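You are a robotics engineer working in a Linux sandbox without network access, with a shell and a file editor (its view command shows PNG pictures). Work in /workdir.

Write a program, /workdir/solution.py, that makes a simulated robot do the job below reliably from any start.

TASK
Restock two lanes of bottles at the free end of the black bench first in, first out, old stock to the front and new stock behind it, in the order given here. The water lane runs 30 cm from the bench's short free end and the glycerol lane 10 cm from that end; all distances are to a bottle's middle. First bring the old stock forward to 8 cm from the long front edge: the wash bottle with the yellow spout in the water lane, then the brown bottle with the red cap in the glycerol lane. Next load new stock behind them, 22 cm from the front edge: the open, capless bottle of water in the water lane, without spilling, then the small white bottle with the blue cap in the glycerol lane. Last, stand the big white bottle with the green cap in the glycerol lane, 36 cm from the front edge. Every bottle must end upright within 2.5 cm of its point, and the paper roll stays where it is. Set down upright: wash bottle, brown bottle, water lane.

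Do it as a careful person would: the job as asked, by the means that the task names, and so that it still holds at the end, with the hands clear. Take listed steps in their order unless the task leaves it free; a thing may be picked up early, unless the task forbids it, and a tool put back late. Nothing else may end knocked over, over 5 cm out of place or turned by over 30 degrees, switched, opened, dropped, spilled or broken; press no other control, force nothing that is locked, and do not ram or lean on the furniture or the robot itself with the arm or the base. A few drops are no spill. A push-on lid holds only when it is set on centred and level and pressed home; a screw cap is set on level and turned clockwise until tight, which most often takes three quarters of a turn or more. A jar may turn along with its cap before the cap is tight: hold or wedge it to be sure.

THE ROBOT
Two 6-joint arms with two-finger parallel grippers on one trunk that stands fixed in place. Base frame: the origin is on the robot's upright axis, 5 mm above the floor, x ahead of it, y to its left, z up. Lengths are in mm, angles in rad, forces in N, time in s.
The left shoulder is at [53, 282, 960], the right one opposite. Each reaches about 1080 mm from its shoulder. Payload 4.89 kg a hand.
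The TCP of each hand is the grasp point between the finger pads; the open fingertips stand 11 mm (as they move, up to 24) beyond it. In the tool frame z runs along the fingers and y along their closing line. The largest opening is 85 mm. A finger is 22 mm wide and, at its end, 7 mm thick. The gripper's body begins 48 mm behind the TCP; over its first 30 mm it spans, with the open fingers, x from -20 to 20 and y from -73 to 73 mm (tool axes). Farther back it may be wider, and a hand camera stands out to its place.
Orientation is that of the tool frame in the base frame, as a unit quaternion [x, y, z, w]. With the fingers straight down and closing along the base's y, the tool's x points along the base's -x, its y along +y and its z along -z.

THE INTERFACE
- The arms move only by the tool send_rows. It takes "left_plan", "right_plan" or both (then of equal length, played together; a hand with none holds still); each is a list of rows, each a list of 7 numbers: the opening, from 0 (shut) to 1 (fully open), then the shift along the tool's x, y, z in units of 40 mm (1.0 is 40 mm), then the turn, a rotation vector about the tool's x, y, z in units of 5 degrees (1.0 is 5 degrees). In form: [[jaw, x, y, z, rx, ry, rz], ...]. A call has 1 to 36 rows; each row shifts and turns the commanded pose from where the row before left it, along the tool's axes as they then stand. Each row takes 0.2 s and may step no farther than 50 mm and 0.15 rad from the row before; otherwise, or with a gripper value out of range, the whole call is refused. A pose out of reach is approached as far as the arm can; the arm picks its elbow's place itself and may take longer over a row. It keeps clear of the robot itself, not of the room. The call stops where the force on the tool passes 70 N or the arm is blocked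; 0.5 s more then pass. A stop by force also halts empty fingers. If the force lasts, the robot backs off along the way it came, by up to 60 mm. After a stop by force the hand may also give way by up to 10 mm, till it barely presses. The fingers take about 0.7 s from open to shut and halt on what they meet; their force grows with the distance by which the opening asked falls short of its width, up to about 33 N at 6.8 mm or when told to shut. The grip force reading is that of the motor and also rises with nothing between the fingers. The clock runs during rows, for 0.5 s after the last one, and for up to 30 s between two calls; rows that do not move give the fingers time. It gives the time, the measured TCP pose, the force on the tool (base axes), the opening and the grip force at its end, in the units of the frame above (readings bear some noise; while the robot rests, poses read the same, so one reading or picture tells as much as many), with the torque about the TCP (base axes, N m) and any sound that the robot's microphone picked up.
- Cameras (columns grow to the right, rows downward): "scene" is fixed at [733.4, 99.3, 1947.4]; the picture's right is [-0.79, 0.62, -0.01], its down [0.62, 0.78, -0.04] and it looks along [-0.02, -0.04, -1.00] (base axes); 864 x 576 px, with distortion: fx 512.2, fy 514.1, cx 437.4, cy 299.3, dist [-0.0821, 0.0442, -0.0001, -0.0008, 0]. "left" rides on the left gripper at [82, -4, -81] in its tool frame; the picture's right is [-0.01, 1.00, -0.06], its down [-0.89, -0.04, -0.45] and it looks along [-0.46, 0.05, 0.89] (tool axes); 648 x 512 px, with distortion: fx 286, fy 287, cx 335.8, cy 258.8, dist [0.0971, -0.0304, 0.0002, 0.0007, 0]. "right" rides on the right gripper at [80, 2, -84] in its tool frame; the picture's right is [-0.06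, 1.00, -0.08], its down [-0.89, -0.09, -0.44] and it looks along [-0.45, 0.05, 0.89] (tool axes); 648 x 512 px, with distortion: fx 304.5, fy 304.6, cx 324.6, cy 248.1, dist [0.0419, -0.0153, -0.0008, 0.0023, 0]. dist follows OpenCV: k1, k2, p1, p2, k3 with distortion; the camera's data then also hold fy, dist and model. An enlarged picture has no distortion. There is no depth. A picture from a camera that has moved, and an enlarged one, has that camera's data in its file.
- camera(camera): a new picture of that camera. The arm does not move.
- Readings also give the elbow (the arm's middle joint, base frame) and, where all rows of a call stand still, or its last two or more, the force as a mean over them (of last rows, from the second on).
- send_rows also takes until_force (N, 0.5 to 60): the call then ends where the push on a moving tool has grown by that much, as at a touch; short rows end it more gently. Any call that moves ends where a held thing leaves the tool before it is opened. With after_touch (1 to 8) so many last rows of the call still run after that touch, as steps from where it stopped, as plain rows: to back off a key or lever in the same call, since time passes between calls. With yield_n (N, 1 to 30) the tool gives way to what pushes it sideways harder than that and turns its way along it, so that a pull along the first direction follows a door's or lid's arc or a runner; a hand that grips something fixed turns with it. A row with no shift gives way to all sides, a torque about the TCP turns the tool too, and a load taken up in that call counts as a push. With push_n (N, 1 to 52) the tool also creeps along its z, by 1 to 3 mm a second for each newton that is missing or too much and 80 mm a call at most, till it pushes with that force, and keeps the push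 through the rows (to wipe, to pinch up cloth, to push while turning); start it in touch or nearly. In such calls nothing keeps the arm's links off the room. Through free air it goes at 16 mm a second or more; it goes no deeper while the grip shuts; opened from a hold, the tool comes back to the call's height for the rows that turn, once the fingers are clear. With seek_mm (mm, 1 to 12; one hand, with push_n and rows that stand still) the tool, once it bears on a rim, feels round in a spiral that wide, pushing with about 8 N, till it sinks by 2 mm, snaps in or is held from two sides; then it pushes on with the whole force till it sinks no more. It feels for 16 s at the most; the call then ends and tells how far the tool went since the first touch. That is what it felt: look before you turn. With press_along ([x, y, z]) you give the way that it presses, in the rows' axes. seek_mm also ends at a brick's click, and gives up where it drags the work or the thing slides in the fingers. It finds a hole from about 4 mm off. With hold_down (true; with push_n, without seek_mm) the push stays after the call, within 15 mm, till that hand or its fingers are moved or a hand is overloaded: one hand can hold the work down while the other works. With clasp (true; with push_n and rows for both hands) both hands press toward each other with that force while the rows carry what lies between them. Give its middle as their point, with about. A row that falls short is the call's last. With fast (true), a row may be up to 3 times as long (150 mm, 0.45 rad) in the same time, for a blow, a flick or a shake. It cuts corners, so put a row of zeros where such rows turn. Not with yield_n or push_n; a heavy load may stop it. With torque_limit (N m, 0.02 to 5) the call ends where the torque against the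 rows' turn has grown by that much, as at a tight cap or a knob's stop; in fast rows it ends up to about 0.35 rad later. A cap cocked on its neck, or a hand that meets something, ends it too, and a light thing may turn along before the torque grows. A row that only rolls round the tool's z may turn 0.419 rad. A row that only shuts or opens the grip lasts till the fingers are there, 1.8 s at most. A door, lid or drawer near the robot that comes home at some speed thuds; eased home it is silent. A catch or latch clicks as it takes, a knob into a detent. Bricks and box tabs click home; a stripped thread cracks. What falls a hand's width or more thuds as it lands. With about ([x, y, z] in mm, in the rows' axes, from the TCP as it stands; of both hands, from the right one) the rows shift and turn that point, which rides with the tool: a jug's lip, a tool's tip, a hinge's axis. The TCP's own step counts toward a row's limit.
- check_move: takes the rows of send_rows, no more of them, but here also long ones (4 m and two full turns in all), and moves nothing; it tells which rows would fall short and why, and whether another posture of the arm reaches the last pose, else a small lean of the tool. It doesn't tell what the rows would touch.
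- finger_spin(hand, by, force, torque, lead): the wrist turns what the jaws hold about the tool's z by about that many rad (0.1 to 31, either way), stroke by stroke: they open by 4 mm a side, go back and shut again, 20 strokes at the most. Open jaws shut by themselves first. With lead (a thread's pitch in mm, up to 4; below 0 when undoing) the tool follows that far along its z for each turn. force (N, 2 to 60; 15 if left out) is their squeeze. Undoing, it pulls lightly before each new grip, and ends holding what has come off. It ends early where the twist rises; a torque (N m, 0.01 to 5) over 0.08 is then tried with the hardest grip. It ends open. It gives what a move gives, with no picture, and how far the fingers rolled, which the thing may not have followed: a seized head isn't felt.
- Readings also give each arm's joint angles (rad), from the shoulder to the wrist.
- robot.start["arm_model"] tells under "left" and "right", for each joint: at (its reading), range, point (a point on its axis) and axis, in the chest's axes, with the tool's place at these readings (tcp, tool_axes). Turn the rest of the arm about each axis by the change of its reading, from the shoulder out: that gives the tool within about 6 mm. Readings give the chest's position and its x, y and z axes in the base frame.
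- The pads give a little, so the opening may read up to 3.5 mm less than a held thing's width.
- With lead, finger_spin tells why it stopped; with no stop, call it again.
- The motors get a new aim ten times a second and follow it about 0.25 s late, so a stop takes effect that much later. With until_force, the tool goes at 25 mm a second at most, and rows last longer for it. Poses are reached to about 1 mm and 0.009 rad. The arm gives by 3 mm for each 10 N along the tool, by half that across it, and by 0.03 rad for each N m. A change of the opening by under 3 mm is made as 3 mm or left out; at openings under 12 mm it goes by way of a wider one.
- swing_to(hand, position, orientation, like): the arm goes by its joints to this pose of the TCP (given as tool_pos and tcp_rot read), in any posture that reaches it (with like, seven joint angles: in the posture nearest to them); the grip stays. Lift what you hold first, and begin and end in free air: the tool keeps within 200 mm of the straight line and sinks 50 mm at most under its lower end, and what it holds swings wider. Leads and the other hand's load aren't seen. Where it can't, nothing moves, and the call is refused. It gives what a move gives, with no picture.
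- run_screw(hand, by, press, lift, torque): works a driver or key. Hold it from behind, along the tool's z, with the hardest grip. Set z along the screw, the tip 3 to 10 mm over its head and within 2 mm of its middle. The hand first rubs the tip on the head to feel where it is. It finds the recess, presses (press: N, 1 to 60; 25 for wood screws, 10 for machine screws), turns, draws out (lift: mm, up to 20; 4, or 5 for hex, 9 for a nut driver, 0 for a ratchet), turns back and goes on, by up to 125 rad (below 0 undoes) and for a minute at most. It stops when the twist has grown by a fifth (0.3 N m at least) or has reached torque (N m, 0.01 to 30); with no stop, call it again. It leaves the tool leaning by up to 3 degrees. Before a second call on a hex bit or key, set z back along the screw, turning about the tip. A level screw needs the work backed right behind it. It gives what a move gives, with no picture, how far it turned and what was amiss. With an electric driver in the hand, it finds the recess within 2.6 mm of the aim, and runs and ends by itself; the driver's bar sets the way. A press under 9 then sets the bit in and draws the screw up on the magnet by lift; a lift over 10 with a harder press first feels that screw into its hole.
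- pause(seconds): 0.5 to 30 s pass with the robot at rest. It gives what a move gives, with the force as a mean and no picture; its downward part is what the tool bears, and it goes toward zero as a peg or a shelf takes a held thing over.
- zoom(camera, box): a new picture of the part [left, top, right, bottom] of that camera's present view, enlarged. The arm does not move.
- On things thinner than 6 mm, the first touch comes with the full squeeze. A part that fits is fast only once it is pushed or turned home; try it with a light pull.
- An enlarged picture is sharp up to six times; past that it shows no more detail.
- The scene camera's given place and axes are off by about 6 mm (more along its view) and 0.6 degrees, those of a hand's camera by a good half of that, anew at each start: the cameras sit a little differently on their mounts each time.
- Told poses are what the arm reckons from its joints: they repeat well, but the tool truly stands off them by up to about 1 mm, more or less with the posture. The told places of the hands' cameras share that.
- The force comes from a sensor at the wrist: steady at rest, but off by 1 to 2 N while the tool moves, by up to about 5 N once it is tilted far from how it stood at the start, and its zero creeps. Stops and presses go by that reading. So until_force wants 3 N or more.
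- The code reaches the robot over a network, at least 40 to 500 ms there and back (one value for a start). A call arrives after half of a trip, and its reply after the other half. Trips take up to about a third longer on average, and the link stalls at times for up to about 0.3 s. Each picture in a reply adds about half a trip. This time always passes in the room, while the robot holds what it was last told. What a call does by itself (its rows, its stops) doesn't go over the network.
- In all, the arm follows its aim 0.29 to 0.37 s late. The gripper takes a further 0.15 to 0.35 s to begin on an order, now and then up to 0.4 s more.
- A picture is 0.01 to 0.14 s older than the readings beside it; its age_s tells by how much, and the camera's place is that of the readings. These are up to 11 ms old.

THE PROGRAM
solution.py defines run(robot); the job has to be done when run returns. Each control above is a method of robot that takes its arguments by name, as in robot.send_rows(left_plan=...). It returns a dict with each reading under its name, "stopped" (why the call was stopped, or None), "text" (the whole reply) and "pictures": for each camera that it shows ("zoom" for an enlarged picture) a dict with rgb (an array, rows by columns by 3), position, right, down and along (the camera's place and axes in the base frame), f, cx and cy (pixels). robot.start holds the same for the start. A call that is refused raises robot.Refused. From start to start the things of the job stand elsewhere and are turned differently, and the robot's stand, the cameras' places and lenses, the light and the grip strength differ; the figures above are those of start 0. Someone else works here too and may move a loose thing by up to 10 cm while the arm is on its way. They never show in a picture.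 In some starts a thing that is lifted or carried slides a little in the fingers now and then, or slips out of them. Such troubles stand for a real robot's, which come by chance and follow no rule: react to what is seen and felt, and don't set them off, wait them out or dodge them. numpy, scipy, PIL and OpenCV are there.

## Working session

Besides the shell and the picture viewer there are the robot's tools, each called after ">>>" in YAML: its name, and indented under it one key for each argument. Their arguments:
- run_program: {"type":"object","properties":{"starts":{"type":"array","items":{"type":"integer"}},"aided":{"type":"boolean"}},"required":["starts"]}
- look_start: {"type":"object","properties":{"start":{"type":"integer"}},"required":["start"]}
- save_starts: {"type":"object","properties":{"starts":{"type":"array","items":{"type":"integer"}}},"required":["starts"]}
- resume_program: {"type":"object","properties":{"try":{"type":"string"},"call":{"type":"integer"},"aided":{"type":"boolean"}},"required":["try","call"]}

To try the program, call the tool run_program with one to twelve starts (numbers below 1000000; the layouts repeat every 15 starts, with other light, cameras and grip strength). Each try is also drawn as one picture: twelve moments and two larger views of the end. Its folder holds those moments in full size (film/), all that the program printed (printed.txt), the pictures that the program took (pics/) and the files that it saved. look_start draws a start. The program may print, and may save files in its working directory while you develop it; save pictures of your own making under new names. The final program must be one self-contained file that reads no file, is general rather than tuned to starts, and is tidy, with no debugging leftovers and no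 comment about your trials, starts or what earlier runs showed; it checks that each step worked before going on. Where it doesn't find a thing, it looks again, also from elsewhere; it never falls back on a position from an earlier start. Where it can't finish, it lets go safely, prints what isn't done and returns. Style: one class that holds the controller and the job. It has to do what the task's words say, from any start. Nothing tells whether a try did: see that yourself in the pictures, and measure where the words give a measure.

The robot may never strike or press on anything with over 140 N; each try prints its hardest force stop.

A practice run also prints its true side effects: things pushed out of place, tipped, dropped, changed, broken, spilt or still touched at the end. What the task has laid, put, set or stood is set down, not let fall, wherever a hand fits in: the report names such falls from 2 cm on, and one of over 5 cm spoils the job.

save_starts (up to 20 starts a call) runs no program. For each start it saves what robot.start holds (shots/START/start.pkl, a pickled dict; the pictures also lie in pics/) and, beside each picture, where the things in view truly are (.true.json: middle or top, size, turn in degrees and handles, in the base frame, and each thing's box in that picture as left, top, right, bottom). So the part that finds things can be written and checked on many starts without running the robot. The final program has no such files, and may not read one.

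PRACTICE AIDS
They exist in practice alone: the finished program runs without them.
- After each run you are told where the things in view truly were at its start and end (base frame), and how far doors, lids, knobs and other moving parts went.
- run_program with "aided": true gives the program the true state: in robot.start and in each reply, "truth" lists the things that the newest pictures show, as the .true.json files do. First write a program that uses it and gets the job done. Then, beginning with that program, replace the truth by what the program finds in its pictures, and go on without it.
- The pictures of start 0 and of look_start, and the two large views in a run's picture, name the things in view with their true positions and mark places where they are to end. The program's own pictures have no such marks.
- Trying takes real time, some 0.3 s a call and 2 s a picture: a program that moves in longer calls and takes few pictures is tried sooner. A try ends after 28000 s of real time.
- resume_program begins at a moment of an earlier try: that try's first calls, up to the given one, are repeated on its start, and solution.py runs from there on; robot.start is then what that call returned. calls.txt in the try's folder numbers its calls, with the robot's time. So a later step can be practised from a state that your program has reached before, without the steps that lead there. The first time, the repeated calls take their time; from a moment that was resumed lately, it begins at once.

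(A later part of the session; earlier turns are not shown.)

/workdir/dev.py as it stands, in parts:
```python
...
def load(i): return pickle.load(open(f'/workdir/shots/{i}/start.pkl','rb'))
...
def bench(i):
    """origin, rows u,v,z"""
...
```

View /tmp/m0.png

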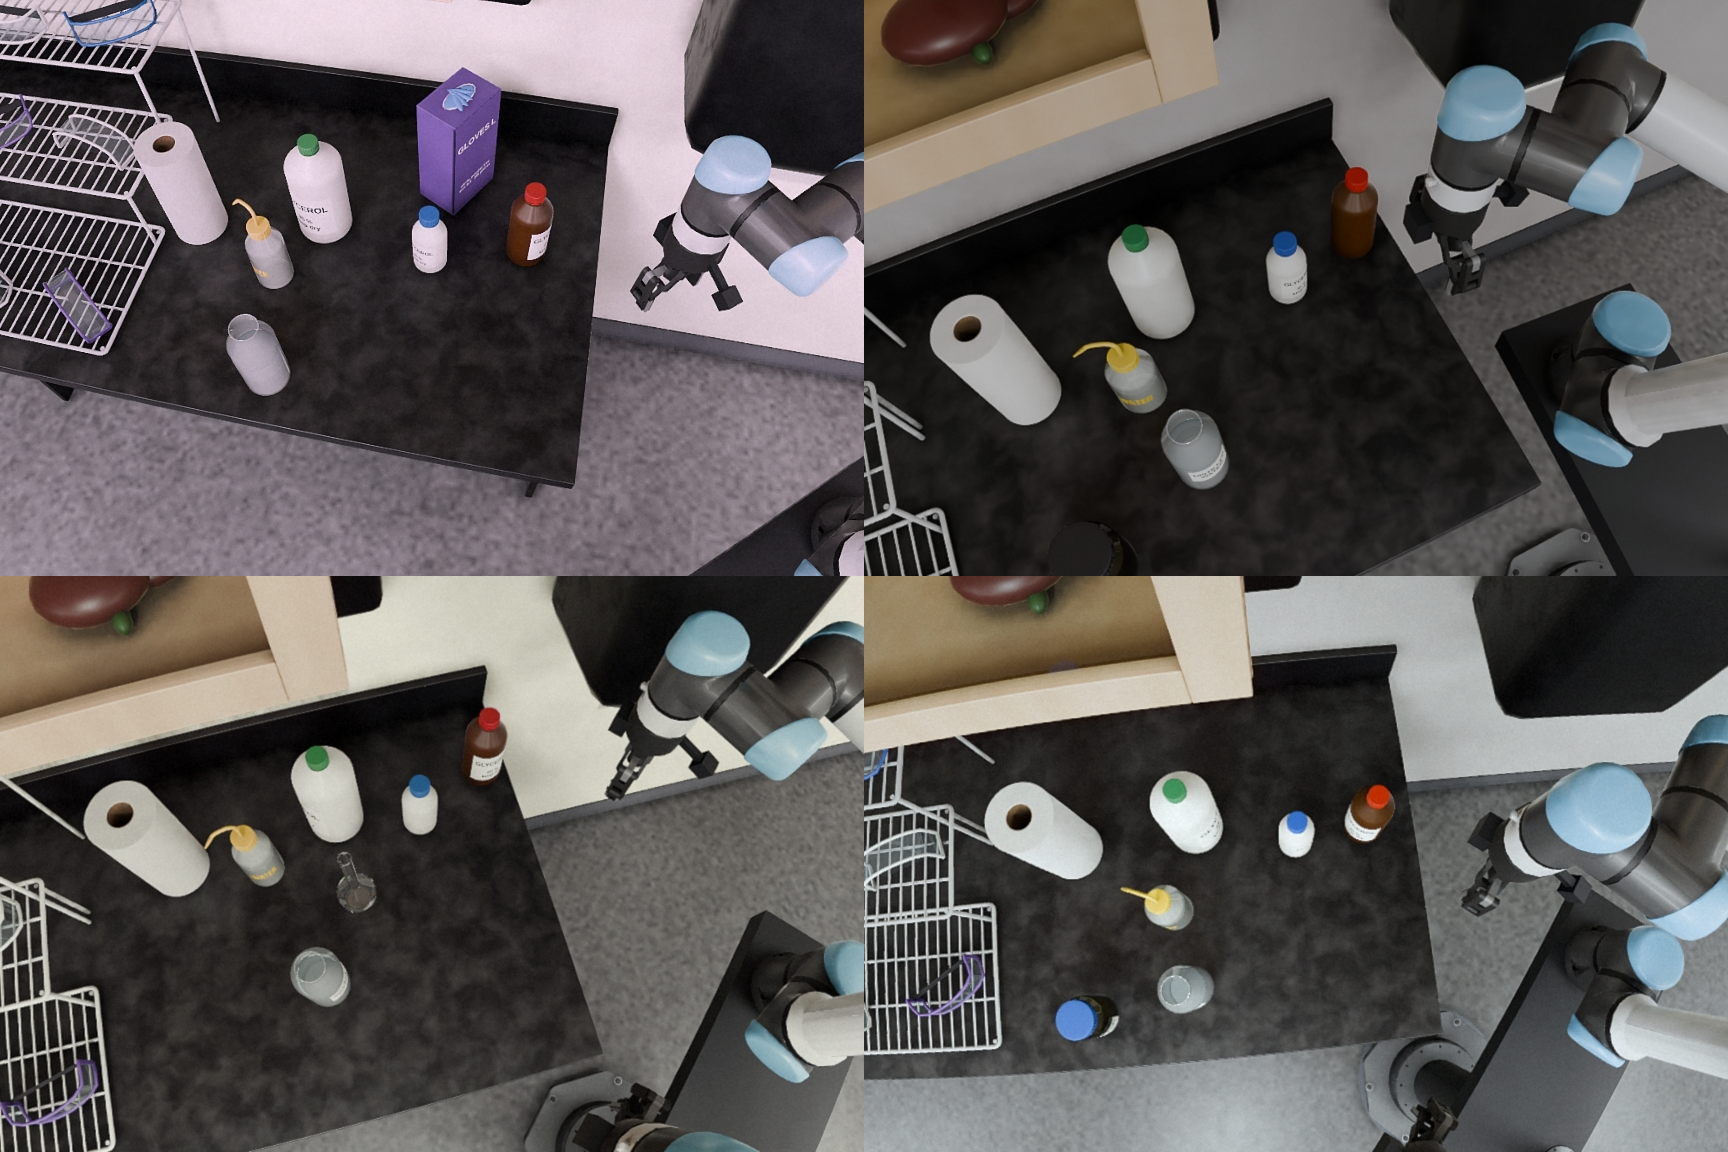

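```bash
cd /workdir && cat > kin.py <<'E'
import numpy as np
from scipy.spatial.transform import Rotation as Rot
SIDE={'left':1,'right':-1}
UP=np.array([0,0,1.])
def tool_axes(yaw,pitch,roll=0.):
    """columns x,y,z; pitch 90deg = down; roll 0 = camera underneath"""
    z=np.array([np.cos(pitch)*np.cos(yaw),np.cos(pitch)*np.sin(yaw),-np.sin(pitch)])
    y=np.array([-np.sin(yaw),np.cos(yaw),0]); x=np.cross(y,z)
    return np.stack([x,y,z],1)@Rot.from_rotvec([0,0,roll]).as_matrix()
def fk(hand,q):
    s=SIDE[hand]; q0,q1,_,q3,q4,q5,q6=q
    az=-s*q0; r=np.array([np.cos(az),np.sin(az),0]); n=np.cross(UP,r)
    B=np.array([60,420*s,960.])
    E=B+425*(np.sin(q1)*r+np.cos(q1)*UP)
    F=E+392*(np.sin(q1+q3)*r+np.cos(q1+q3)*UP)
    ph=q1+q3-q4; a=np.cos(ph)*r-np.sin(ph)*UP; b=-(np.sin(ph)*r+np.cos(ph)*UP)
    W=F-s*134*n+100*a; d=q5-np.pi/2
    z=b*np.cos(d)+s*n*np.sin(d)
    x0=-a; y0=np.cross(z,x0); t=-s*q6
    x=x0*np.cos(t)+y0*np.sin(t)
    return W+242*z,np.stack([x,np.cross(z,x),z],1)
def ik(hand,p,R):
    s=SIDE[hand]; z=R[:,2]; W=p-242*z-np.array([60,420*s,960.])
    d=np.hypot(W[0],W[1])
    if d<135: return None
    az=np.arctan2(W[1],W[0])+s*np.arcsin(134/d)
    r=np.array([np.cos(az),np.sin(az),0]); n=np.cross(UP,r)
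    dl=np.arcsin(s*z@n); ph=np.arctan2(-z@r,-z[2]); a=np.cos(ph)*r-np.sin(ph)*UP
    F=W-100*a; h,v=F@r,F[2]; c=(h*h+v*v-425**2-392**2)/(2*425*392)
    if abs(c)>1: return None
    q3=np.arccos(c); q1=np.arctan2(h,v)-np.arctan2(392*np.sin(q3),425+392*c)
    t=np.arctan2(R[:,0]@np.cross(z,-a),-R[:,0]@a)
    return np.array([-s*az,q1,0,q3,q1+q3-ph,dl+np.pi/2,-s*t])
E
python3 -c "
from kin import *;from dev import *
for i in [0,1,2,9]:
    s=load(i)
    for h in SIDE:
        m=s['arm_model'][h];p,R=fk(h,m['at']);print((p-m['tcp']-np.array([0,0,960])).round(1),np.abs(R.T-np.array(m['tool_axes'])).max().round(4),np.abs(ik(h,p,R)-m['at']).max().round(5))
"
cat > exp_base.py <<'E'
import pickle,time
class X:
    def __init__(s,robot):
        s.r=robot; s.last=robot.start; s.jaw={'left':1.,'right':1.}; s.log=[]
    def pose(s,h): return np.array(s.last[h+'_tool_pos']),Rot.from_quat(s.last[h+'_tcp_rot']).as_matrix()
    def rows(s,h,p,R,step=40,turn=.12):
        p0,R0=s.pose(h); rv=Rot.from_matrix(R0.T@R).as_rotvec()
        n=int(max(1,np.ceil(np.linalg.norm(p-p0)/step),np.ceil(np.linalg.norm(rv)/turn)))
        out=[]
        for k in range(n):
            Rk=R0@Rot.from_rotvec(rv*k/n).as_matrix()
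            out.append([s.jaw[h],*(Rk.T@(p-p0)/n/40),*(rv/n/np.radians(5))])
        return [[float(x) for x in r] for r in out]
    def go(s,h,p,R,step=40,**kw):
        p=np.array(p,float); rows=s.rows(h,p,R,step)
        for k in range(0,len(rows),36):
            s.last=s.r.send_rows(**{h+'_plan':rows[k:k+36]},**kw)
            if s.last['stopped']: break
        s.rep(h,p,R)
    def rep(s,h,p=None,R=None):
        p1,R1=s.pose(h); L=s.last
        e='' if p is None else f"err {(p1-p).round(1)} {np.linalg.norm(Rot.from_matrix(R1.T@R).as_rotvec()):.3f}"
        print(f"t{L['clock']}",h,p1,e,'F',L[h+'_wrist_force'],'T',L[h+'_torque'],'gap',L[h+'_finger_gap'],L[h+'_grasp_force'],'q',L[h+'_joint angles'],L['stopped'],list(L.get('pictures',{})))
    def grip(s,h,j,n=1):
        s.jaw[h]=j; s.last=s.r.send_rows(**{h+'_plan':[[j,0,0,0,0,0,0]]*n}); s.rep(h)
def project(p,X):
    X=np.asarray(X,float); R=np.array([p['right'],p['down'],p['along']])
    c=(X-p['position'])@R.T
    x=c[...,0]/c[...,2]; y=c[...,1]/c[...,2]
    k1,k2,p1,p2,k3=p.get('dist',np.zeros(5))
    r=x*x+y*y; g=1+k1*r+k2*r*r+k3*r**3
    xd=x*g+2*p1*x*y+p2*(r+2*x*x); yd=y*g+p1*(r+2*y*y)+2*p2*x*y
    return np.stack([xd*p['f']+p['cx'],yd*p.get('fy',p['f'])+p['cy']],-1)
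def kind(t):
    if t['name']=='wash bottle': return 'wash'
    if t['name']=='water bottle': return 'water'
    if t['name']=='glycerol bottle': return {150:'small',190:'brown',240:'big'}.get(int(round(t['size'][2]/10)*10),'glyc?')
    return t['name']
E
cat > e1.py <<'E'
def run(robot):
    x=X(robot); sc=robot.start['pictures']['scene']
    print(robot.start['truth'])
    T={kind(t):t for t in robot.start['truth']}
    def zoom(c,half):
        c=np.array(c,float);uv=project(sc,c);h=half*sc['f']/np.linalg.norm(c-sc['position'])
        r=robot.zoom(camera='scene',box=[int(max(0,uv[0]-1.5*h)),int(max(0,uv[1]-h)),int(min(863,uv[0]+1.5*h)),int(min(575,uv[1]+h))])
        p=r['pictures']['zoom'];print({k:(v if k!='rgb' else v.shape) for k,v in p.items()}, list(r))
    for k in ['wash','water','big','small','brown']: zoom(T[k]['centre'],130)
    d=np.radians
    x.go('right',[560,-120,1230],tool_axes(d(40),d(70)))
    print(x.last['text'])
    robot.camera(camera='right')
    x.grip('right',0)
    robot.camera(camera='right')
    x.grip('right',1)
    x.go('right',[680,50,1250],tool_axes(d(50),d(20)))
    robot.camera(camera='scene')
    p,R=x.pose('right');zoom(p-110*R[:,2],170)
    x.go('right',[680,50,1250],tool_axes(d(50),d(20),d(-50)))
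    zoom(p-110*R[:,2],170)
    x.go('right',[680,50,1250],tool_axes(d(50),d(20),d(40)))
    zoom(p-110*R[:,2],170)
    print(robot.check_move(right_plan=[[1,0,0,20,0,0,0]]))
E
cat kin.py exp_base.py e1.py > solution.py
```

```text
[-0.  0.  0.] 0.0001 0.0
[-0.  -0.1  0.1] 0.0001 0.0
[ 0.1  0.  -0. ] 0.0001 0.0
[0.1 0.  0. ] 0.0001 0.0
[-0. -0. -0.] 0.0001 0.0
[0.  0.1 0. ] 0.0001 0.0
[-0.1  0.   0.2] 0.0001 0.0
[0. 0. 0.] 0.0001 0.0
```

>>> run_program:
  starts: [59]
  aided: true

```text
start 59: the program ran to its end; ended at 19 s after 18 calls; force stops 0; side effects: none; picture: runs/005_start59/film.png
truly, at the start (base frame, mm): wash bottle middle [998.0, 252.0, 982.0], turned -159.0 degrees; wash worktop top [1109.0, 303.0, 878.0], turned -130.0 degrees; glycerol bottle middle [802.0, -199.0, 973.0], turned -55.0 degrees; water bottle middle [798.0, 337.0, 968.0], turned 132.0 degrees; glycerol bottle middle [872.0, -27.0, 953.0], turned -162.0 degrees; glycerol bottle middle [1049.0, 114.0, 998.0], turned -149.0 degrees
truly, at the end (base frame, mm): wash bottle middle [998.0, 252.0, 982.0], turned -159.0 degrees; wash worktop top [1109.0, 303.0, 878.0], turned -130.0 degrees; glycerol bottle middle [802.0, -199.0, 973.0], turned -55.0 degrees; water bottle middle [798.0, 337.0, 968.0], turned 132.0 degrees; glycerol bottle middle [872.0, -27.0, 953.0], turned -162.0 degrees; glycerol bottle middle [1049.0, 114.0, 998.0], turned -149.0 degrees
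5,  0.411 , -0.5233]), 'along': array([ 0.4584, -0.2524, -0.8521]), 'f': 1491.9, 'cx': 269.5, 'cy': 373.3, 'age_s': 0.132, 'rgb': (576, 864, 3)} ['stopped', 'text', '2.12 times; it has an f, cx and cy of its own', 'truth', 'pictures']
t14.1 right [ 680.9   50.1 1250.2] err [0.9 0.1 0.2] 0.007 F [0.9, -2.2, 2.7] T [-0.19, 0.26, 0.38] gap 85.1 0.1 q [0.314, 0.316, 0.0, 1.578, 3.063, 1.049, -1.086] None []
{'position': array([ 215. ,  298.3, 2021.4]), 'right': array([-0.4823, -0.876 ,  0.    ]), 'down': array([-0.7465,  0.411 , -0.5233]), 'along': array([ 0.4584, -0.2524, -0.8521]), 'f': 1491.9, 'cx': 269.5, 'cy': 373.3, 'age_s': 0.13, 'rgb': (576, 864, 3)} ['stopped', 'text', '2.12 times; it has an f, cx and cy of its own', 'truth', 'pictures']
t18.1 right [ 679.8   50.8 1249.9] err [-0.2  0.8 -0.1] 0.005 F [0.9, -0.7, 2.7] T [-0.29, 0.28, 0.25] gap 85.1 0.0 q [0.318, 0.314, 0.0, 1.578, 3.06, 1.058, 0.494] None []
{'position': array([ 215. ,  298.3, 2021.4]), 'right': array([-0.4823, -0.876 ,  0.    ]), 'down': array([-0.7465,  0.411 , -0.5233]), 'along': array([ 0.4584, -0.2524, -0.8521]), 'f': 1491.9, 'cx': 269.5, 'cy': 373.3, 'age_s': 0.119, 'rgb': (576, 864, 3)} ['stopped', 'text', '2.12 times; it has an f, cx and cy of its own', 'truth', 'pictures']
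{'stopped': None, 'text': 'right hand would fall short: row 1 (row 1: joint 3 at its end (1 is at the shoulder); short by 484.0 mm and 0.0 rad; no clear posture reaches the last pose from here)', 'right hand would fall short': 'row 1 (row 1: joint 3 at its end (1 is at the shoulder); short by 484.0 mm and 0.0 rad; no clear posture reaches the last pose from here)', 'truth': [{'name': 'wash bottle', 'centre': [998.0, 252.0, 982.0], 'size': [97.0, 69.0, 208.0], 'yaw': -159.0, 'tilt': 0, 'foot_top_z': [878.0, 1086.0]}, {'name': 'wash worktop', 'top': [1109.0, 303.0, 878.0], 'size': [1450.0, 680.0], 'yaw': -130.0}, {'name': 'glycerol bottle', 'centre': [802.0, -199.0, 973.0], 'size': [76.0, 76.0, 190.0], 'yaw': -55.0, 'tilt': 0, 'foot_top_z': [878.0, 1068.0]}, {'name': 'water bottle', 'centre': [798.0, 337.0, 968.0], 'size': [80.0, 80.0, 180.0], 'yaw': 132.0, 'tilt': 0, 'foot_top_z': [878.0, 1058.0]}, {'name': 'glycerol bottle', 'centre': [872.0, -27.0, 953.0], 'size': [64.0, 64.0, 150.0], 'yaw': -162.0, 'tilt': 0, 'foot_top_z': [878.0, 1028.0]}, {'name': 'glycerol bottle', 'centre': [1049.0, 114.0, 998.0], 'size': [104.0, 104.0, 240.0], 'yaw': -149.0, 'tilt': 0, 'foot_top_z': [878.0, 1118.0]}], 'pictures': {}}
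```

```bash
cd /workdir && cut -c1-260 runs/005_start59/printed.txt | sed -n 6,34p; cat runs/005_start59/calls.txt | cut -c1-120; ls runs/005_start59/ runs/005_start59/pics; cat > mont.py <<'E'
import sys
from PIL import Image,ImageDraw
def mont(fs,out,cols,w):
    ims=[Image.open(f).convert('RGB') for f in fs]
    ims=[im.resize((w,int(im.height*w/im.width)),Image.LANCZOS) for im in ims]
    h=max(im.height for im in ims); W=Image.new('RGB',(w*cols,h*((len(ims)+cols-1)//cols)))
    for k,im in enumerate(ims):
        ImageDraw.Draw(im).text((2,2),fs[k][-34:],fill=(255,255,0)); W.paste(im,(w*(k%cols),h*(k//cols)))
    W.save(out)
if __name__=='__main__': mont(sys.argv[3:],'/tmp/m.png',int(sys.argv[1]),int(sys.argv[2]))
E
python3 mont.py 3 640 runs/005_start59/pics/*zoom*.png $(ls runs/005_start59/pics/*right*.png | tail -2) $(ls runs/005_start59/pics/*scene.png | tail -1)
```

```text
{'position': array([ 215. ,  298.3, 2021.4]), 'right': array([-0.4823, -0.876 ,  0.    ]), 'down': array([-0.7465,  0.411 , -0.5233]), 'along': array([ 0.4584, -0.2524, -0.8521]), 'f': 2839.3, 'cx': 93.5, 'cy': 498.0, 'age_s': 0.132, 'rgb': (576, 864, 3)} ['st
t3.8 right [ 559.8 -119.2 1229.9] err [-0.2  0.8 -0.1] 0.003 F [-0.1, -1.4, 1.3] T [0.14, 0.01, 0.08] gap 85.1 0.1 q [0.244, -0.003, 0.0, 1.468, 1.78, 1.419, -0.431] None []
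clock: 3.8
left_tool_pos: [361.8, 634.7, 1225.2]
left_tcp_rot: [0.0, 1.0, -0.001, 0.0]
left_wrist_force: [0.1, -0.3, 0.0]
left_torque: [0.06, 0.01, 0.01]
left_finger_gap: 85.1
left_grasp_force: 0.0
left_joint angles: [-0.99, -0.318, 0.0, 1.62, 1.302, 1.571, -0.99]
left_elbow: [-7.0, 305.1, 1364.0]
right_tool_pos: [559.8, -119.2, 1229.9]
right_tcp_rot: [-0.338, 0.925, 0.06, 0.163]
right_wrist_force: [-0.1, -1.4, 1.3]
right_torque: [0.14, 0.01, 0.08]
right_finger_gap: 85.1
right_grasp_force: 0.1
right_joint angles: [0.244, -0.003, 0.0, 1.468, 1.78, 1.419, -0.431]
right_elbow: [57.0, -413.1, 1384.9]
right joints allow a turn about the tool's z of: [3.491, -2.618]
chest position: [-0.0, 0.0, 960.2]
chest axes: [[1.0, 0.0, 0.0], [0.0, 1.0, 0.0001], [0.0, -0.0001, 1.0]]
t6.2 right [ 559.7 -119.3 1230. ]  F [0.0, -1.4, 1.2] T [0.13, 0.02, 0.08] gap 0.0 67.8 q [0.244, -0.003, 0.0, 1.47, 1.782, 1.417, -0.431] None []
t8.5 right [ 559.7 -119.3 1230. ]  F [-0.2, -1.7, 1.1] T [0.18, 0.0, 0.09] gap 85.1 0.1 q [0.244, -0.003, 0.0, 1.47, 1.782, 1.417, -0.431] None []
t11.1 right [ 680.6   49.5 1249.1] err [ 0.6 -0.5 -0.9] 0.008 F [1.0, -1.8, 2.2] T [-0.16, 0.22, 0.33] gap 85.1 0.1 q [0.316, 0.311, 0.0, 1.576, 3.042, 1.052, -0.215] None []
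{'position': array([ 215. ,  298.3, 2021.4]), 'right': array([-0.4823, -0.876 ,  0.    ]), 'down': array([-0.7465,  0.411 , -0.5233]), 'along': array([ 0.4584, -0.2524, -0.8521]), 'f': 1491.9, 'cx': 269.5, 'cy': 373.3, 'age_s': 0.132, 'rgb': (576, 864, 3)} ['s
t14.1 right [ 680.9   50.1 1250.2] err [0.9 0.1 0.2] 0.007 F [0.9, -2.2, 2.7] T [-0.19, 0.26, 0.38] gap 85.1 0.1 q [0.314, 0.316, 0.0, 1.578, 3.063, 1.049, -1.086] None []
{'position': array([ 215. ,  298.3, 2021.4]), 'right': array([-0.4823, -0.876 ,  0.    ]), 'down': array([-0.7465,  0.411 , -0.5233]), 'along': array([ 0.4584, -0.2524, -0.8521]), 'f': 1491.9, 'cx': 269.5, 'cy': 373.3, 'age_s': 0.13, 'rgb': (576, 864, 3)} ['st
t18.1 right [ 679.8   50.8 1249.9] err [-0.2  0.8 -0.1] 0.005 F [0.9, -0.7, 2.7] T [-0.29, 0.28, 0.25] gap 85.1 0.0 q [0.318, 0.314, 0.0, 1.578, 3.06, 1.058, 0.494] None []
1 0.2 s zoom
2 0.5 s zoom
3 0.8 s zoom
4 1.1 s zoom
5 1.4 s zoom
6 3.8 s send_rows
7 4.0 s camera
8 6.2 s send_rows
9 6.4 s camera
10 8.5 s send_rows
11 11.1 s send_rows
12 11.2 s camera
13 11.6 s zoom
14 14.1 s send_rows
15 14.3 s zoom
16 18.1 s send_rows
17 18.2 s zoom
18 18.6 s check_move
runs/005_start59/:
calls.txt
film
film.png
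pics
printed.txt
solution.py

runs/005_start59/pics:
000_left.json
000_left.png
000_right.json
000_right.png
000_scene.json
000_scene.png
001_zoom.json
001_zoom.png
002_zoom.json
002_zoom.png
003_zoom.json
003_zoom.png
004_zoom.json
004_zoom.png
005_zoom.json
005_zoom.png
007_right.json
007_right.png
010_right.json
010_right.png
013_scene.json
013_scene.png
014_zoom.json
014_zoom.png
016_zoom.json
016_zoom.png
019_zoom.json
019_zoom.png
```

View /tmp/m.png

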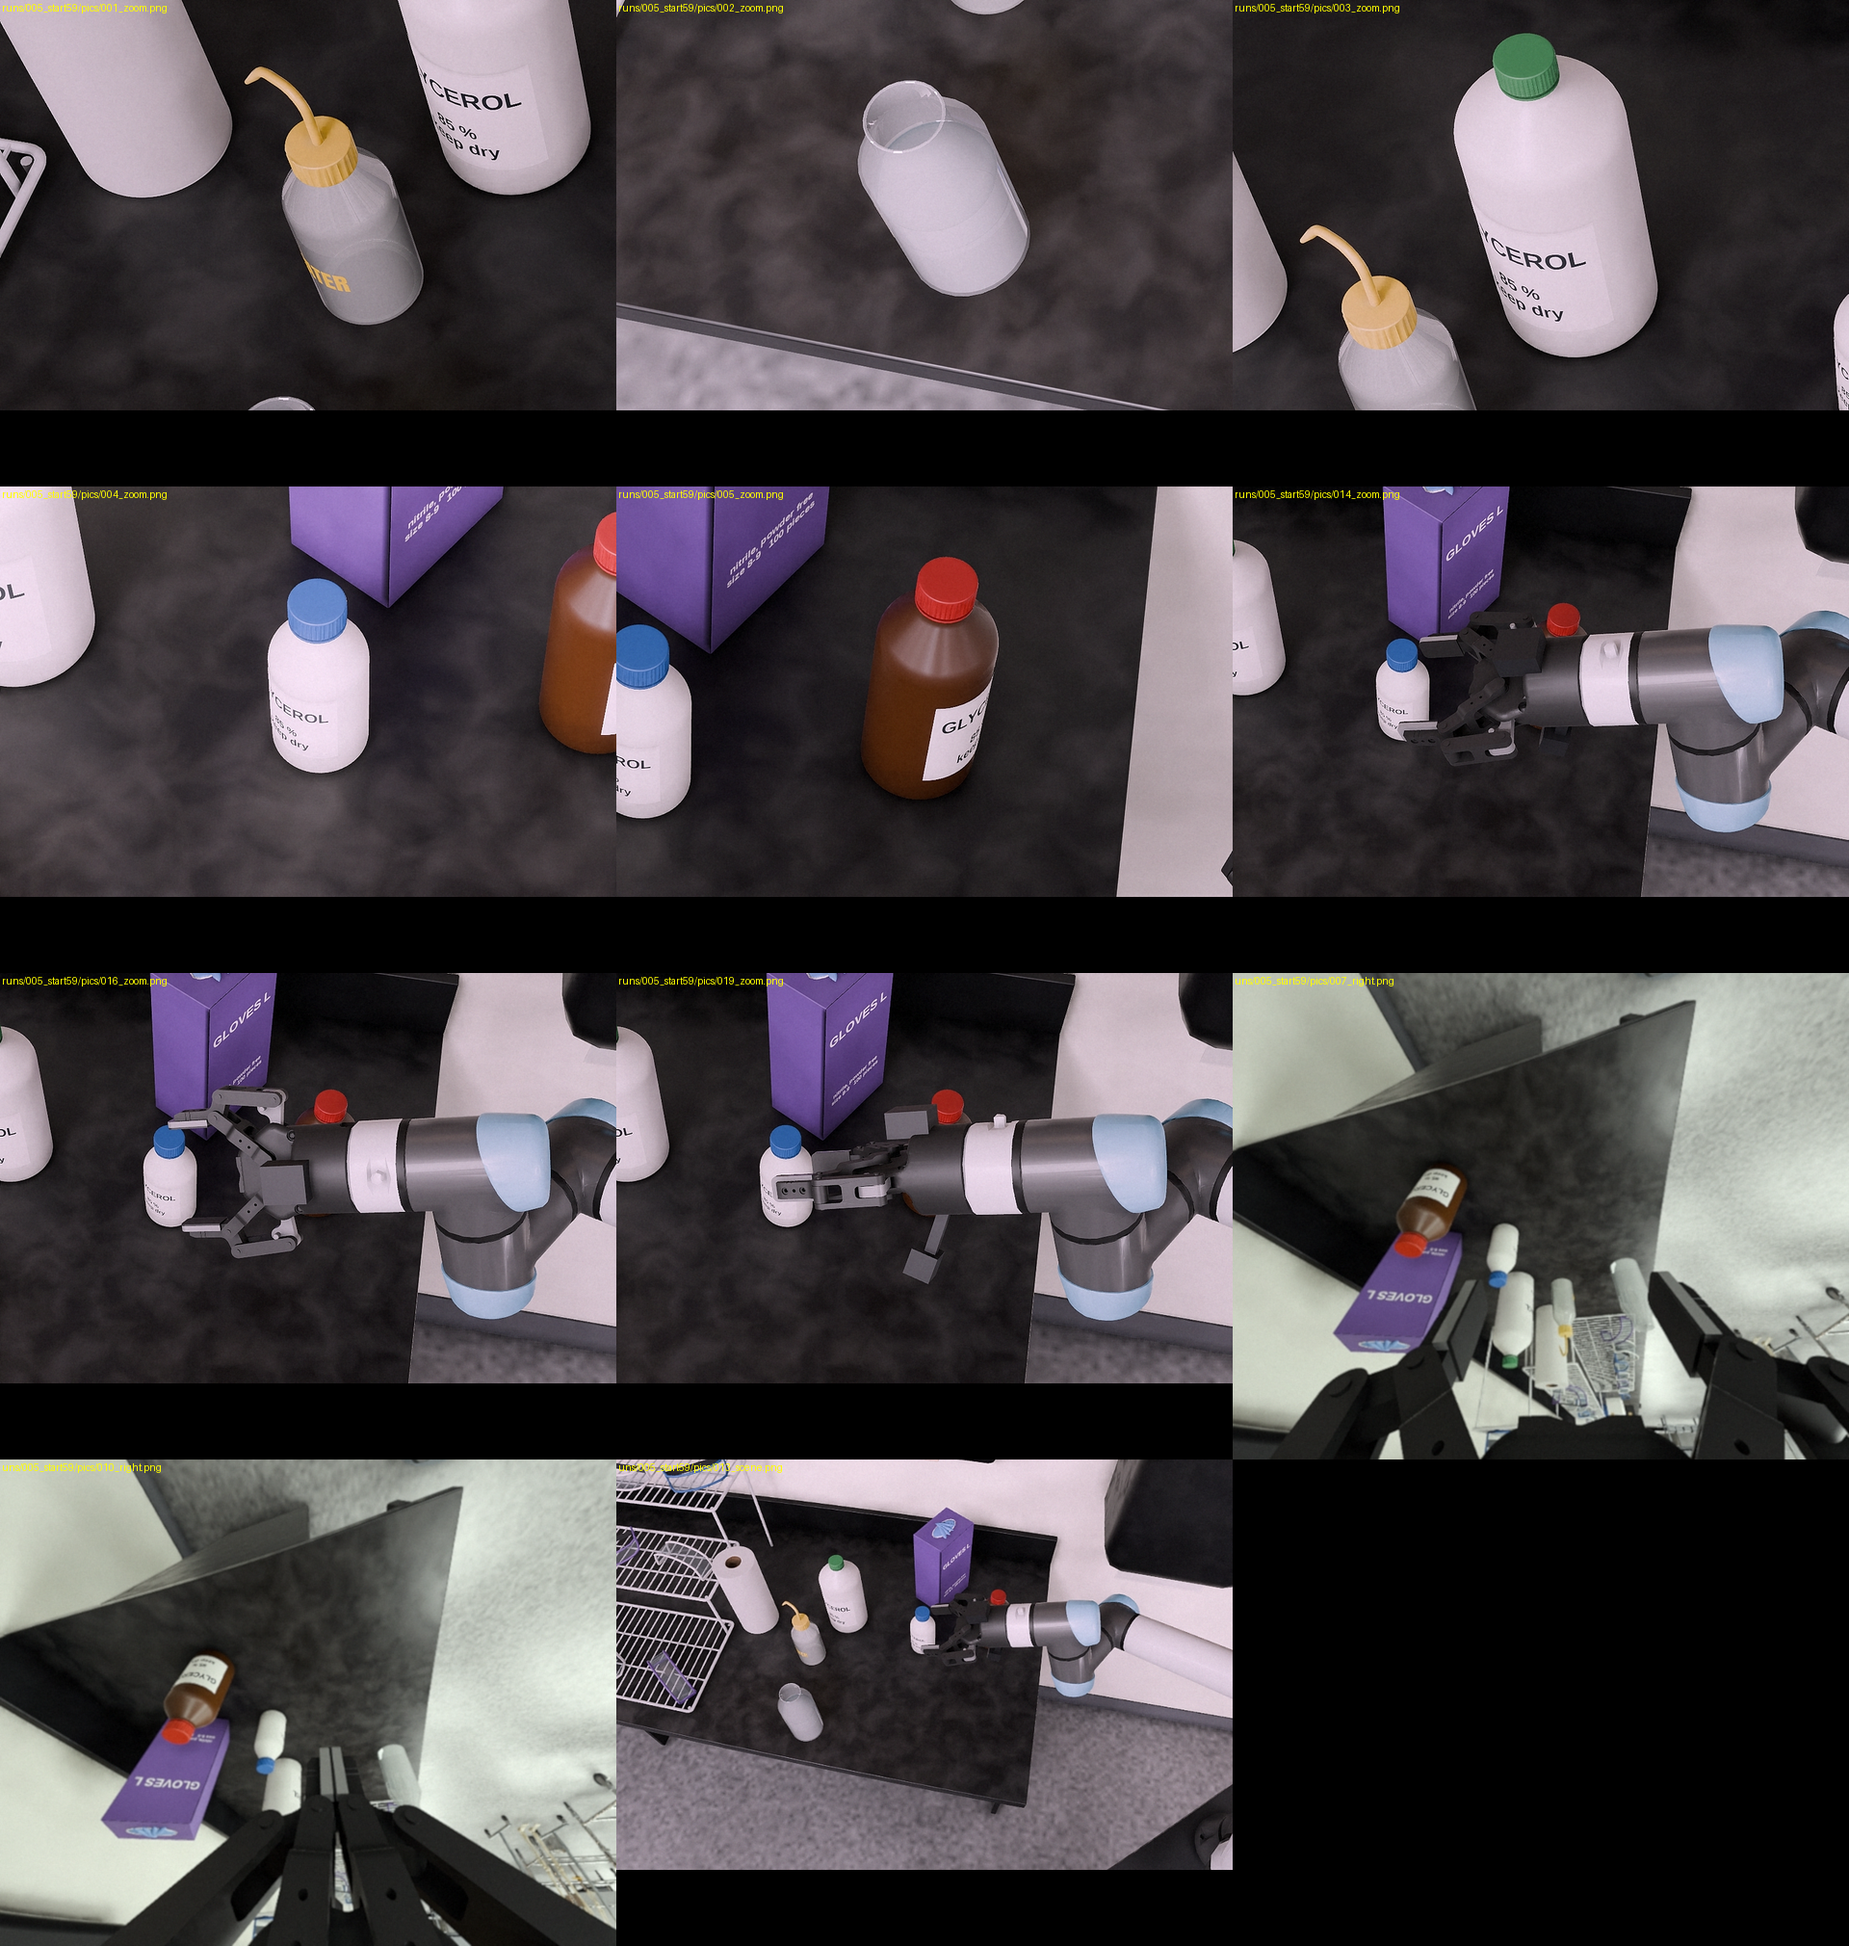

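```bash
cd /workdir && cat > coarse.py <<'E'
import cv2
def coarse_bench(pics,z=880.):
    cell=8.; ax=np.arange(-100,101)*cell; mid=np.array([600.,-100,z])
    G=np.stack([*np.meshgrid(ax,ax,indexing='ij'),np.zeros((201,201))],-1)+mid
    layers=[]
    for p in pics:
        uv=project(p,G).astype(np.float32); c=(G-p['position'])
        d=c@p['along']; ok=(d>0.55*np.linalg.norm(c,axis=-1))
        g=np.log(cv2.GaussianBlur(p['rgb'].mean(2).astype(np.float32),(0,0),1.5)+10)
        if g.shape[0]==512: g[290:]=np.nan
        o=cv2.remap(g,uv[...,0],uv[...,1],cv2.INTER_LINEAR,borderValue=np.nan); o[~ok]=np.nan
        layers.append(o)
    best=(-1e9,)
    for yaw in np.radians(np.arange(-30,120,1.)):
        c,s=np.cos(yaw),np.sin(yaw)
        U,V=np.meshgrid(ax,ax,indexing='ij')
        I=((U*c+V*s)/cell+100).astype(np.float32); J=((U*s-V*c)/cell+100).astype(np.float32)
        su=sv=dark=0
        for o in layers:
            w=cv2.remap(o,J,I,cv2.INTER_LINEAR,borderValue=np.nan)
            su=su+np.clip(np.nan_to_num(np.roll(w,1,0)-np.roll(w,-1,0)),-.4,.4)
            sv=sv+np.clip(np.nan_to_num(np.roll(w,1,1)-np.roll(w,-1,1)),-.4,.4)
        a=cv2.blur(su,(70,1),anchor=(0,0),borderType=cv2.BORDER_CONSTANT); b=cv2.blur(sv,(1,80),anchor=(0,0),borderType=cv2.BORDER_CONSTANT)
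        S=np.sqrt(np.maximum(a,0)*np.maximum(b,0))
        i,j=np.unravel_index(S.argmax(),S.shape)
        if S[i,j]>best[0]: best=(S[i,j],mid+[ax[i]*c+ax[j]*s,ax[i]*s-ax[j]*c,0],yaw)
    return best
E
python3 -c "
from dev import *
exec(open('coarse.py').read())
import time;t=time.time()
for L in range(15):
  out=[]
  for i in range(L,60,15):
    s,o,yaw=coarse_bench(load(i)['pictures'].values());b=bench(i)
    out.append(f'{s:.2f} '+(f'{(b[1]@(o-b[0]))[:2].round()} {np.degrees(yaw-np.arctan2(b[1][0,1],b[1][0,0])):.0f}' if b else f'?{o[:2].round()} {np.degrees(yaw):.0f}'))
  print(L,' | '.join(out))
print(time.time()-t)
"
```

```text
0 0.74 [-1.  2.] 0 | 0.64 [-6. -4.] 1 | 0.62 [-1. -6.] 0 | 0.69 [-1. -6.] 0
1 0.42 [ -1. -27.] 1 | 0.62 [-8. -3.] 1 | 0.58 [-3. -1.] 0 | 0.55 [  3. -31.] -1
2 0.65 [-7. -5.] 1 | 0.67 [  5. -16.] 0 | 0.43 [ -8. -19.] -1 | 0.76 [  0. -19.] -1
3 0.47 [14. -9.] -1 | 0.46 [ 18. -12.] -2 | 0.58 [-13.  -6.] 0 | 0.72 [ 3. -6.] 0
4 0.61 [  2. -16.] 0 | 0.46 [-6. -8.] 0 | 0.72 [  5. -20.] -1 | 0.58 [  2. -16.] 0
5 0.91 ?[368. -25.] 49 | 0.68 ?[369. -37.] 49 | 0.68 ?[379. -40.] 50 | 0.80 ?[368. -25.] 49
6 0.85 [  0. -12.] 0 | 0.54 [ 0. -4.] 0 | 0.77 [  0. -12.] 0 | 0.60 [-3. -1.] 1
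7 0.71 ?[ 365. -131.] 40 | 0.53 ?[ 360. -129.] 41 | 0.55 ?[ 365. -131.] 40 | 0.57 ?[ 360. -133.] 42
8 0.68 ?[314. -55.] 53 | 0.70 ?[319. -43.] 52 | 0.75 ?[315. -50.] 52 | 0.64 ?[315. -50.] 52
9 0.64 [-1. -3.] 1 | 0.65 [-9. -3.] 1 | 0.62 [ -6. -14.] 0 | 0.43 [10.  2.] 0
10 0.72 [ -7. -24.] -1 | 0.78 [ -3. -22.] 0 | 0.68 [ 1. -4.] 1 | 0.64 [-3. -6.] 0
11 0.77 ?[ 309. -104.] 38 | 0.42 ?[ 308. -120.] 39 | 0.72 ?[ 303. -114.] 39 | 0.56 ?[ 318. -133.] 39
12 0.63 [  2. -19.] 0 | 0.79 [-1. -8.] 1 | 0.60 [ -2. -15.] -1 | 0.66 [-12.  -4.] 2
13 0.63 ?[312. -60.] 45 | 0.73 ?[308. -45.] 43 | 0.55 ?[307. -50.] 44 | 0.60 ?[308. -45.] 43
14 0.73 [ -3. -13.] 1 | 0.68 [-3.  3.] 1 | 0.79 [-3.  3.] 1 | 0.50 [-11.   3.] 1
13.226821184158325
```

```bash
cd /workdir && cat > arm.py <<'E'
HAND=np.array([(0,0,-258,46),(0,0,-215,44),(0,0,-175,44),(0,0,-135,43),(0,0,-97,42),
  (0,20,-68,27),(0,-20,-68,27),(0,52,-62,26),(0,-52,-62,26),(0,50,-32,19),(0,-50,-32,19),(0,47,0,15),(0,-47,0,15),
  (-48,0,-85,32),(55,0,-100,15),(88,0,-93,24)],float)
def axes_of(S):
    yaw,p,ro=S[...,3],S[...,4],S[...,5,None]
    z=np.stack([np.cos(p)*np.cos(yaw),np.cos(p)*np.sin(yaw),-np.sin(p)],-1)
    y=np.stack([-np.sin(yaw),np.cos(yaw),0*yaw],-1); x=np.cross(y,z)
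    return np.stack([x*np.cos(ro)+y*np.sin(ro),y*np.cos(ro)-x*np.sin(ro),z],-2)
def body(hand,S):
    s=SIDE[hand]; A=axes_of(S); z=A[...,2,:]; B=np.array([60,420*s,960.])
    W=S[...,:3]-242*z-B; d=np.maximum(np.hypot(W[...,0],W[...,1]),135)
    az=np.arctan2(W[...,1],W[...,0])+s*np.arcsin(134/d)
    r=np.stack([np.cos(az),np.sin(az),0*az],-1); n=-s*np.cross(UP,r)
    dot=lambda a,b:(a*b).sum(-1)
    ph=np.arctan2(-dot(z,r),-z[...,2]); a=np.cos(ph)[...,None]*r-np.sin(ph)[...,None]*UP
    F=W-100*a-134*n; L=np.linalg.norm(F,axis=-1); c=np.clip((L*L-425**2-392**2)/(2*425*392),-1,1)
    q3=np.arccos(c); q1=np.arctan2(dot(F,r),F[...,2])-np.arctan2(392*np.sin(q3),425+392*c)
    E=425*(np.sin(q1)[...,None]*r+np.cos(q1)[...,None]*UP)
    t=np.arctan2(dot(A[...,0,:],np.cross(z,-a)),-dot(A[...,0,:],a))
    t=S[...,5]+(t-S[...,5]+np.pi)%(2*np.pi)-np.pi
    slack=np.minimum.reduce([812-L,L-250,d-250,200*(2.98-abs(t)),200*(4.68-(q1+q3-ph)),200*(.9-abs(dot(z,n)))])
    P=[E*k+138*n for k in(.4,.55,.7,.85,1)]+[E+60*n]+[E+(F-E)*k/8 for k in range(9)]+[F+k*n for k in(-15,45,90,134)]+[F+134*n+k*a for k in(-12,50,112)]
    R=[56]*4+[66,62,60,54]+[46]*7+[45]*7
    P=np.concatenate([np.stack(P,-2)+B,S[...,None,:3]+HAND[:,:3]@A],-2)
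    return P,np.r_[R,HAND[:,3]],slack
def boxdist(Q,lo,hi):
    d=np.maximum(np.array(lo)-Q,Q-np.array(hi))
    return np.linalg.norm(np.maximum(d,0),axis=-1)+np.minimum(d.max(-1),0)
E
cat > e2.py <<'E'
def run(robot):
    x=X(robot); d=np.radians
    _,o,yaw=coarse_bench(robot.start['pictures'].values())
    Rb=np.array([[np.cos(yaw),np.sin(yaw),0],[np.sin(yaw),-np.cos(yaw),0],[0,0,1]])
    boxes=[((0,0,-900),(2000,800,310)),((270,385,545),(2000,900,2000)),((-2000,385,720),(300,900,2000)),((-2000,440,260),(-50,900,2000))]
    def clear(h,S):
        P,R,sl=body(h,S);Q=(P-o)@Rb.T
        return np.minimum(sl,np.min([(boxdist(Q,*b)-R).min(-1) for b in boxes],0))
    cur={h:np.r_[x.pose(h)[0],0,np.pi/2,0] for h in SIDE}
    def go(h,S):
        a=cur[h];n=int(np.ceil(max(np.linalg.norm((S-a)[:3])/45,np.abs((S-a)[3:]).sum()/.14,1)))
        T=np.linspace(a,S,n+1);A=axes_of(T);print('clear',clear(h,T).min().round())
        rows=[[1.,*map(float,A[k]@(T[k+1,:3]-T[k,:3])/40),*map(float,Rot.from_matrix(A[k]@A[k+1].T).as_rotvec()/d(5))] for k in range(n)]
        for k in range(0,n,36): x.last=robot.send_rows(**{h+'_plan':rows[k:k+36]})
        x.rep(h,S[:3],A[-1].T);cur[h]=S
    for h in SIDE:
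        S=cur[h].copy();S[2]=1240;go(h,S)
    park={'left':np.array([380,450,1260,0,np.pi/2,0]),'right':np.array([380,-400,1260,0,np.pi/2,0])}
    for h in SIDE: go(h,park[h])
    robot.camera(camera='scene')
    aim=o+np.array([330,330,0])@Rb; chosen=[]
    for roll,pitch,cnt in[(0,72,10),(1,55,6)]:
        C=[]
        for h in SIDE:
            for u in range(-50,700,50):
                for v in range(-50,550,50):
                    p=o+np.array([u,v,355])@Rb;r=p[:2]-[60,420*SIDE[h]];az=np.arctan2(r[1],r[0])
                    want=np.arctan2(*(aim+[150*np.cos(az),150*np.sin(az),0]-p)[1::-1])
                    y=az+np.clip((want-az+np.pi)%(2*np.pi)-np.pi,-.7,.7)
                    for ro in([0] if not roll else [2.9,-2.9]): C.append((h,np.r_[p,y,d(pitch),ro]))
        ok=np.concatenate([clear(h,np.array([c[1] for c in C if c[0]==h])) for h in SIDE])>10
        C=[c for c,k in zip(C,ok) if k]
        cam=np.array([c[1][:3]+np.array([82,0,-82])@axes_of(c[1]) for c in C])
        sel=[int(np.argmin(np.linalg.norm(cam[:,:2]-aim[:2],axis=1)))]
        w=np.exp(-(np.linalg.norm(cam[:,:2]-aim[:2],axis=1)/(400 if roll else 700))**2)
        while len(sel)<cnt: sel.append(int(np.argmax(w*np.linalg.norm(cam[:,None]-cam[sel],axis=-1).min(1))))
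        chosen+=[C[k] for k in sel]
    for h in SIDE:
        todo=[c[1] for c in chosen if c[0]==h]
        while todo:
            S=todo.pop(int(np.argmin([np.linalg.norm((t-cur[h])*[1,1,1,200,200,300]) for t in todo])))
            if clear(h,np.linspace(cur[h],S,20)).min()<-25: print('skip');continue
            go(h,S); robot.pause(seconds=.5); p=robot.camera(camera=h)['pictures'][h]; print('CAM',h,((p['position']-o)@Rb.T).round())
        go(h,park[h])
E
cat kin.py exp_base.py coarse.py arm.py e2.py > solution.py
```

```text
(no output)
```

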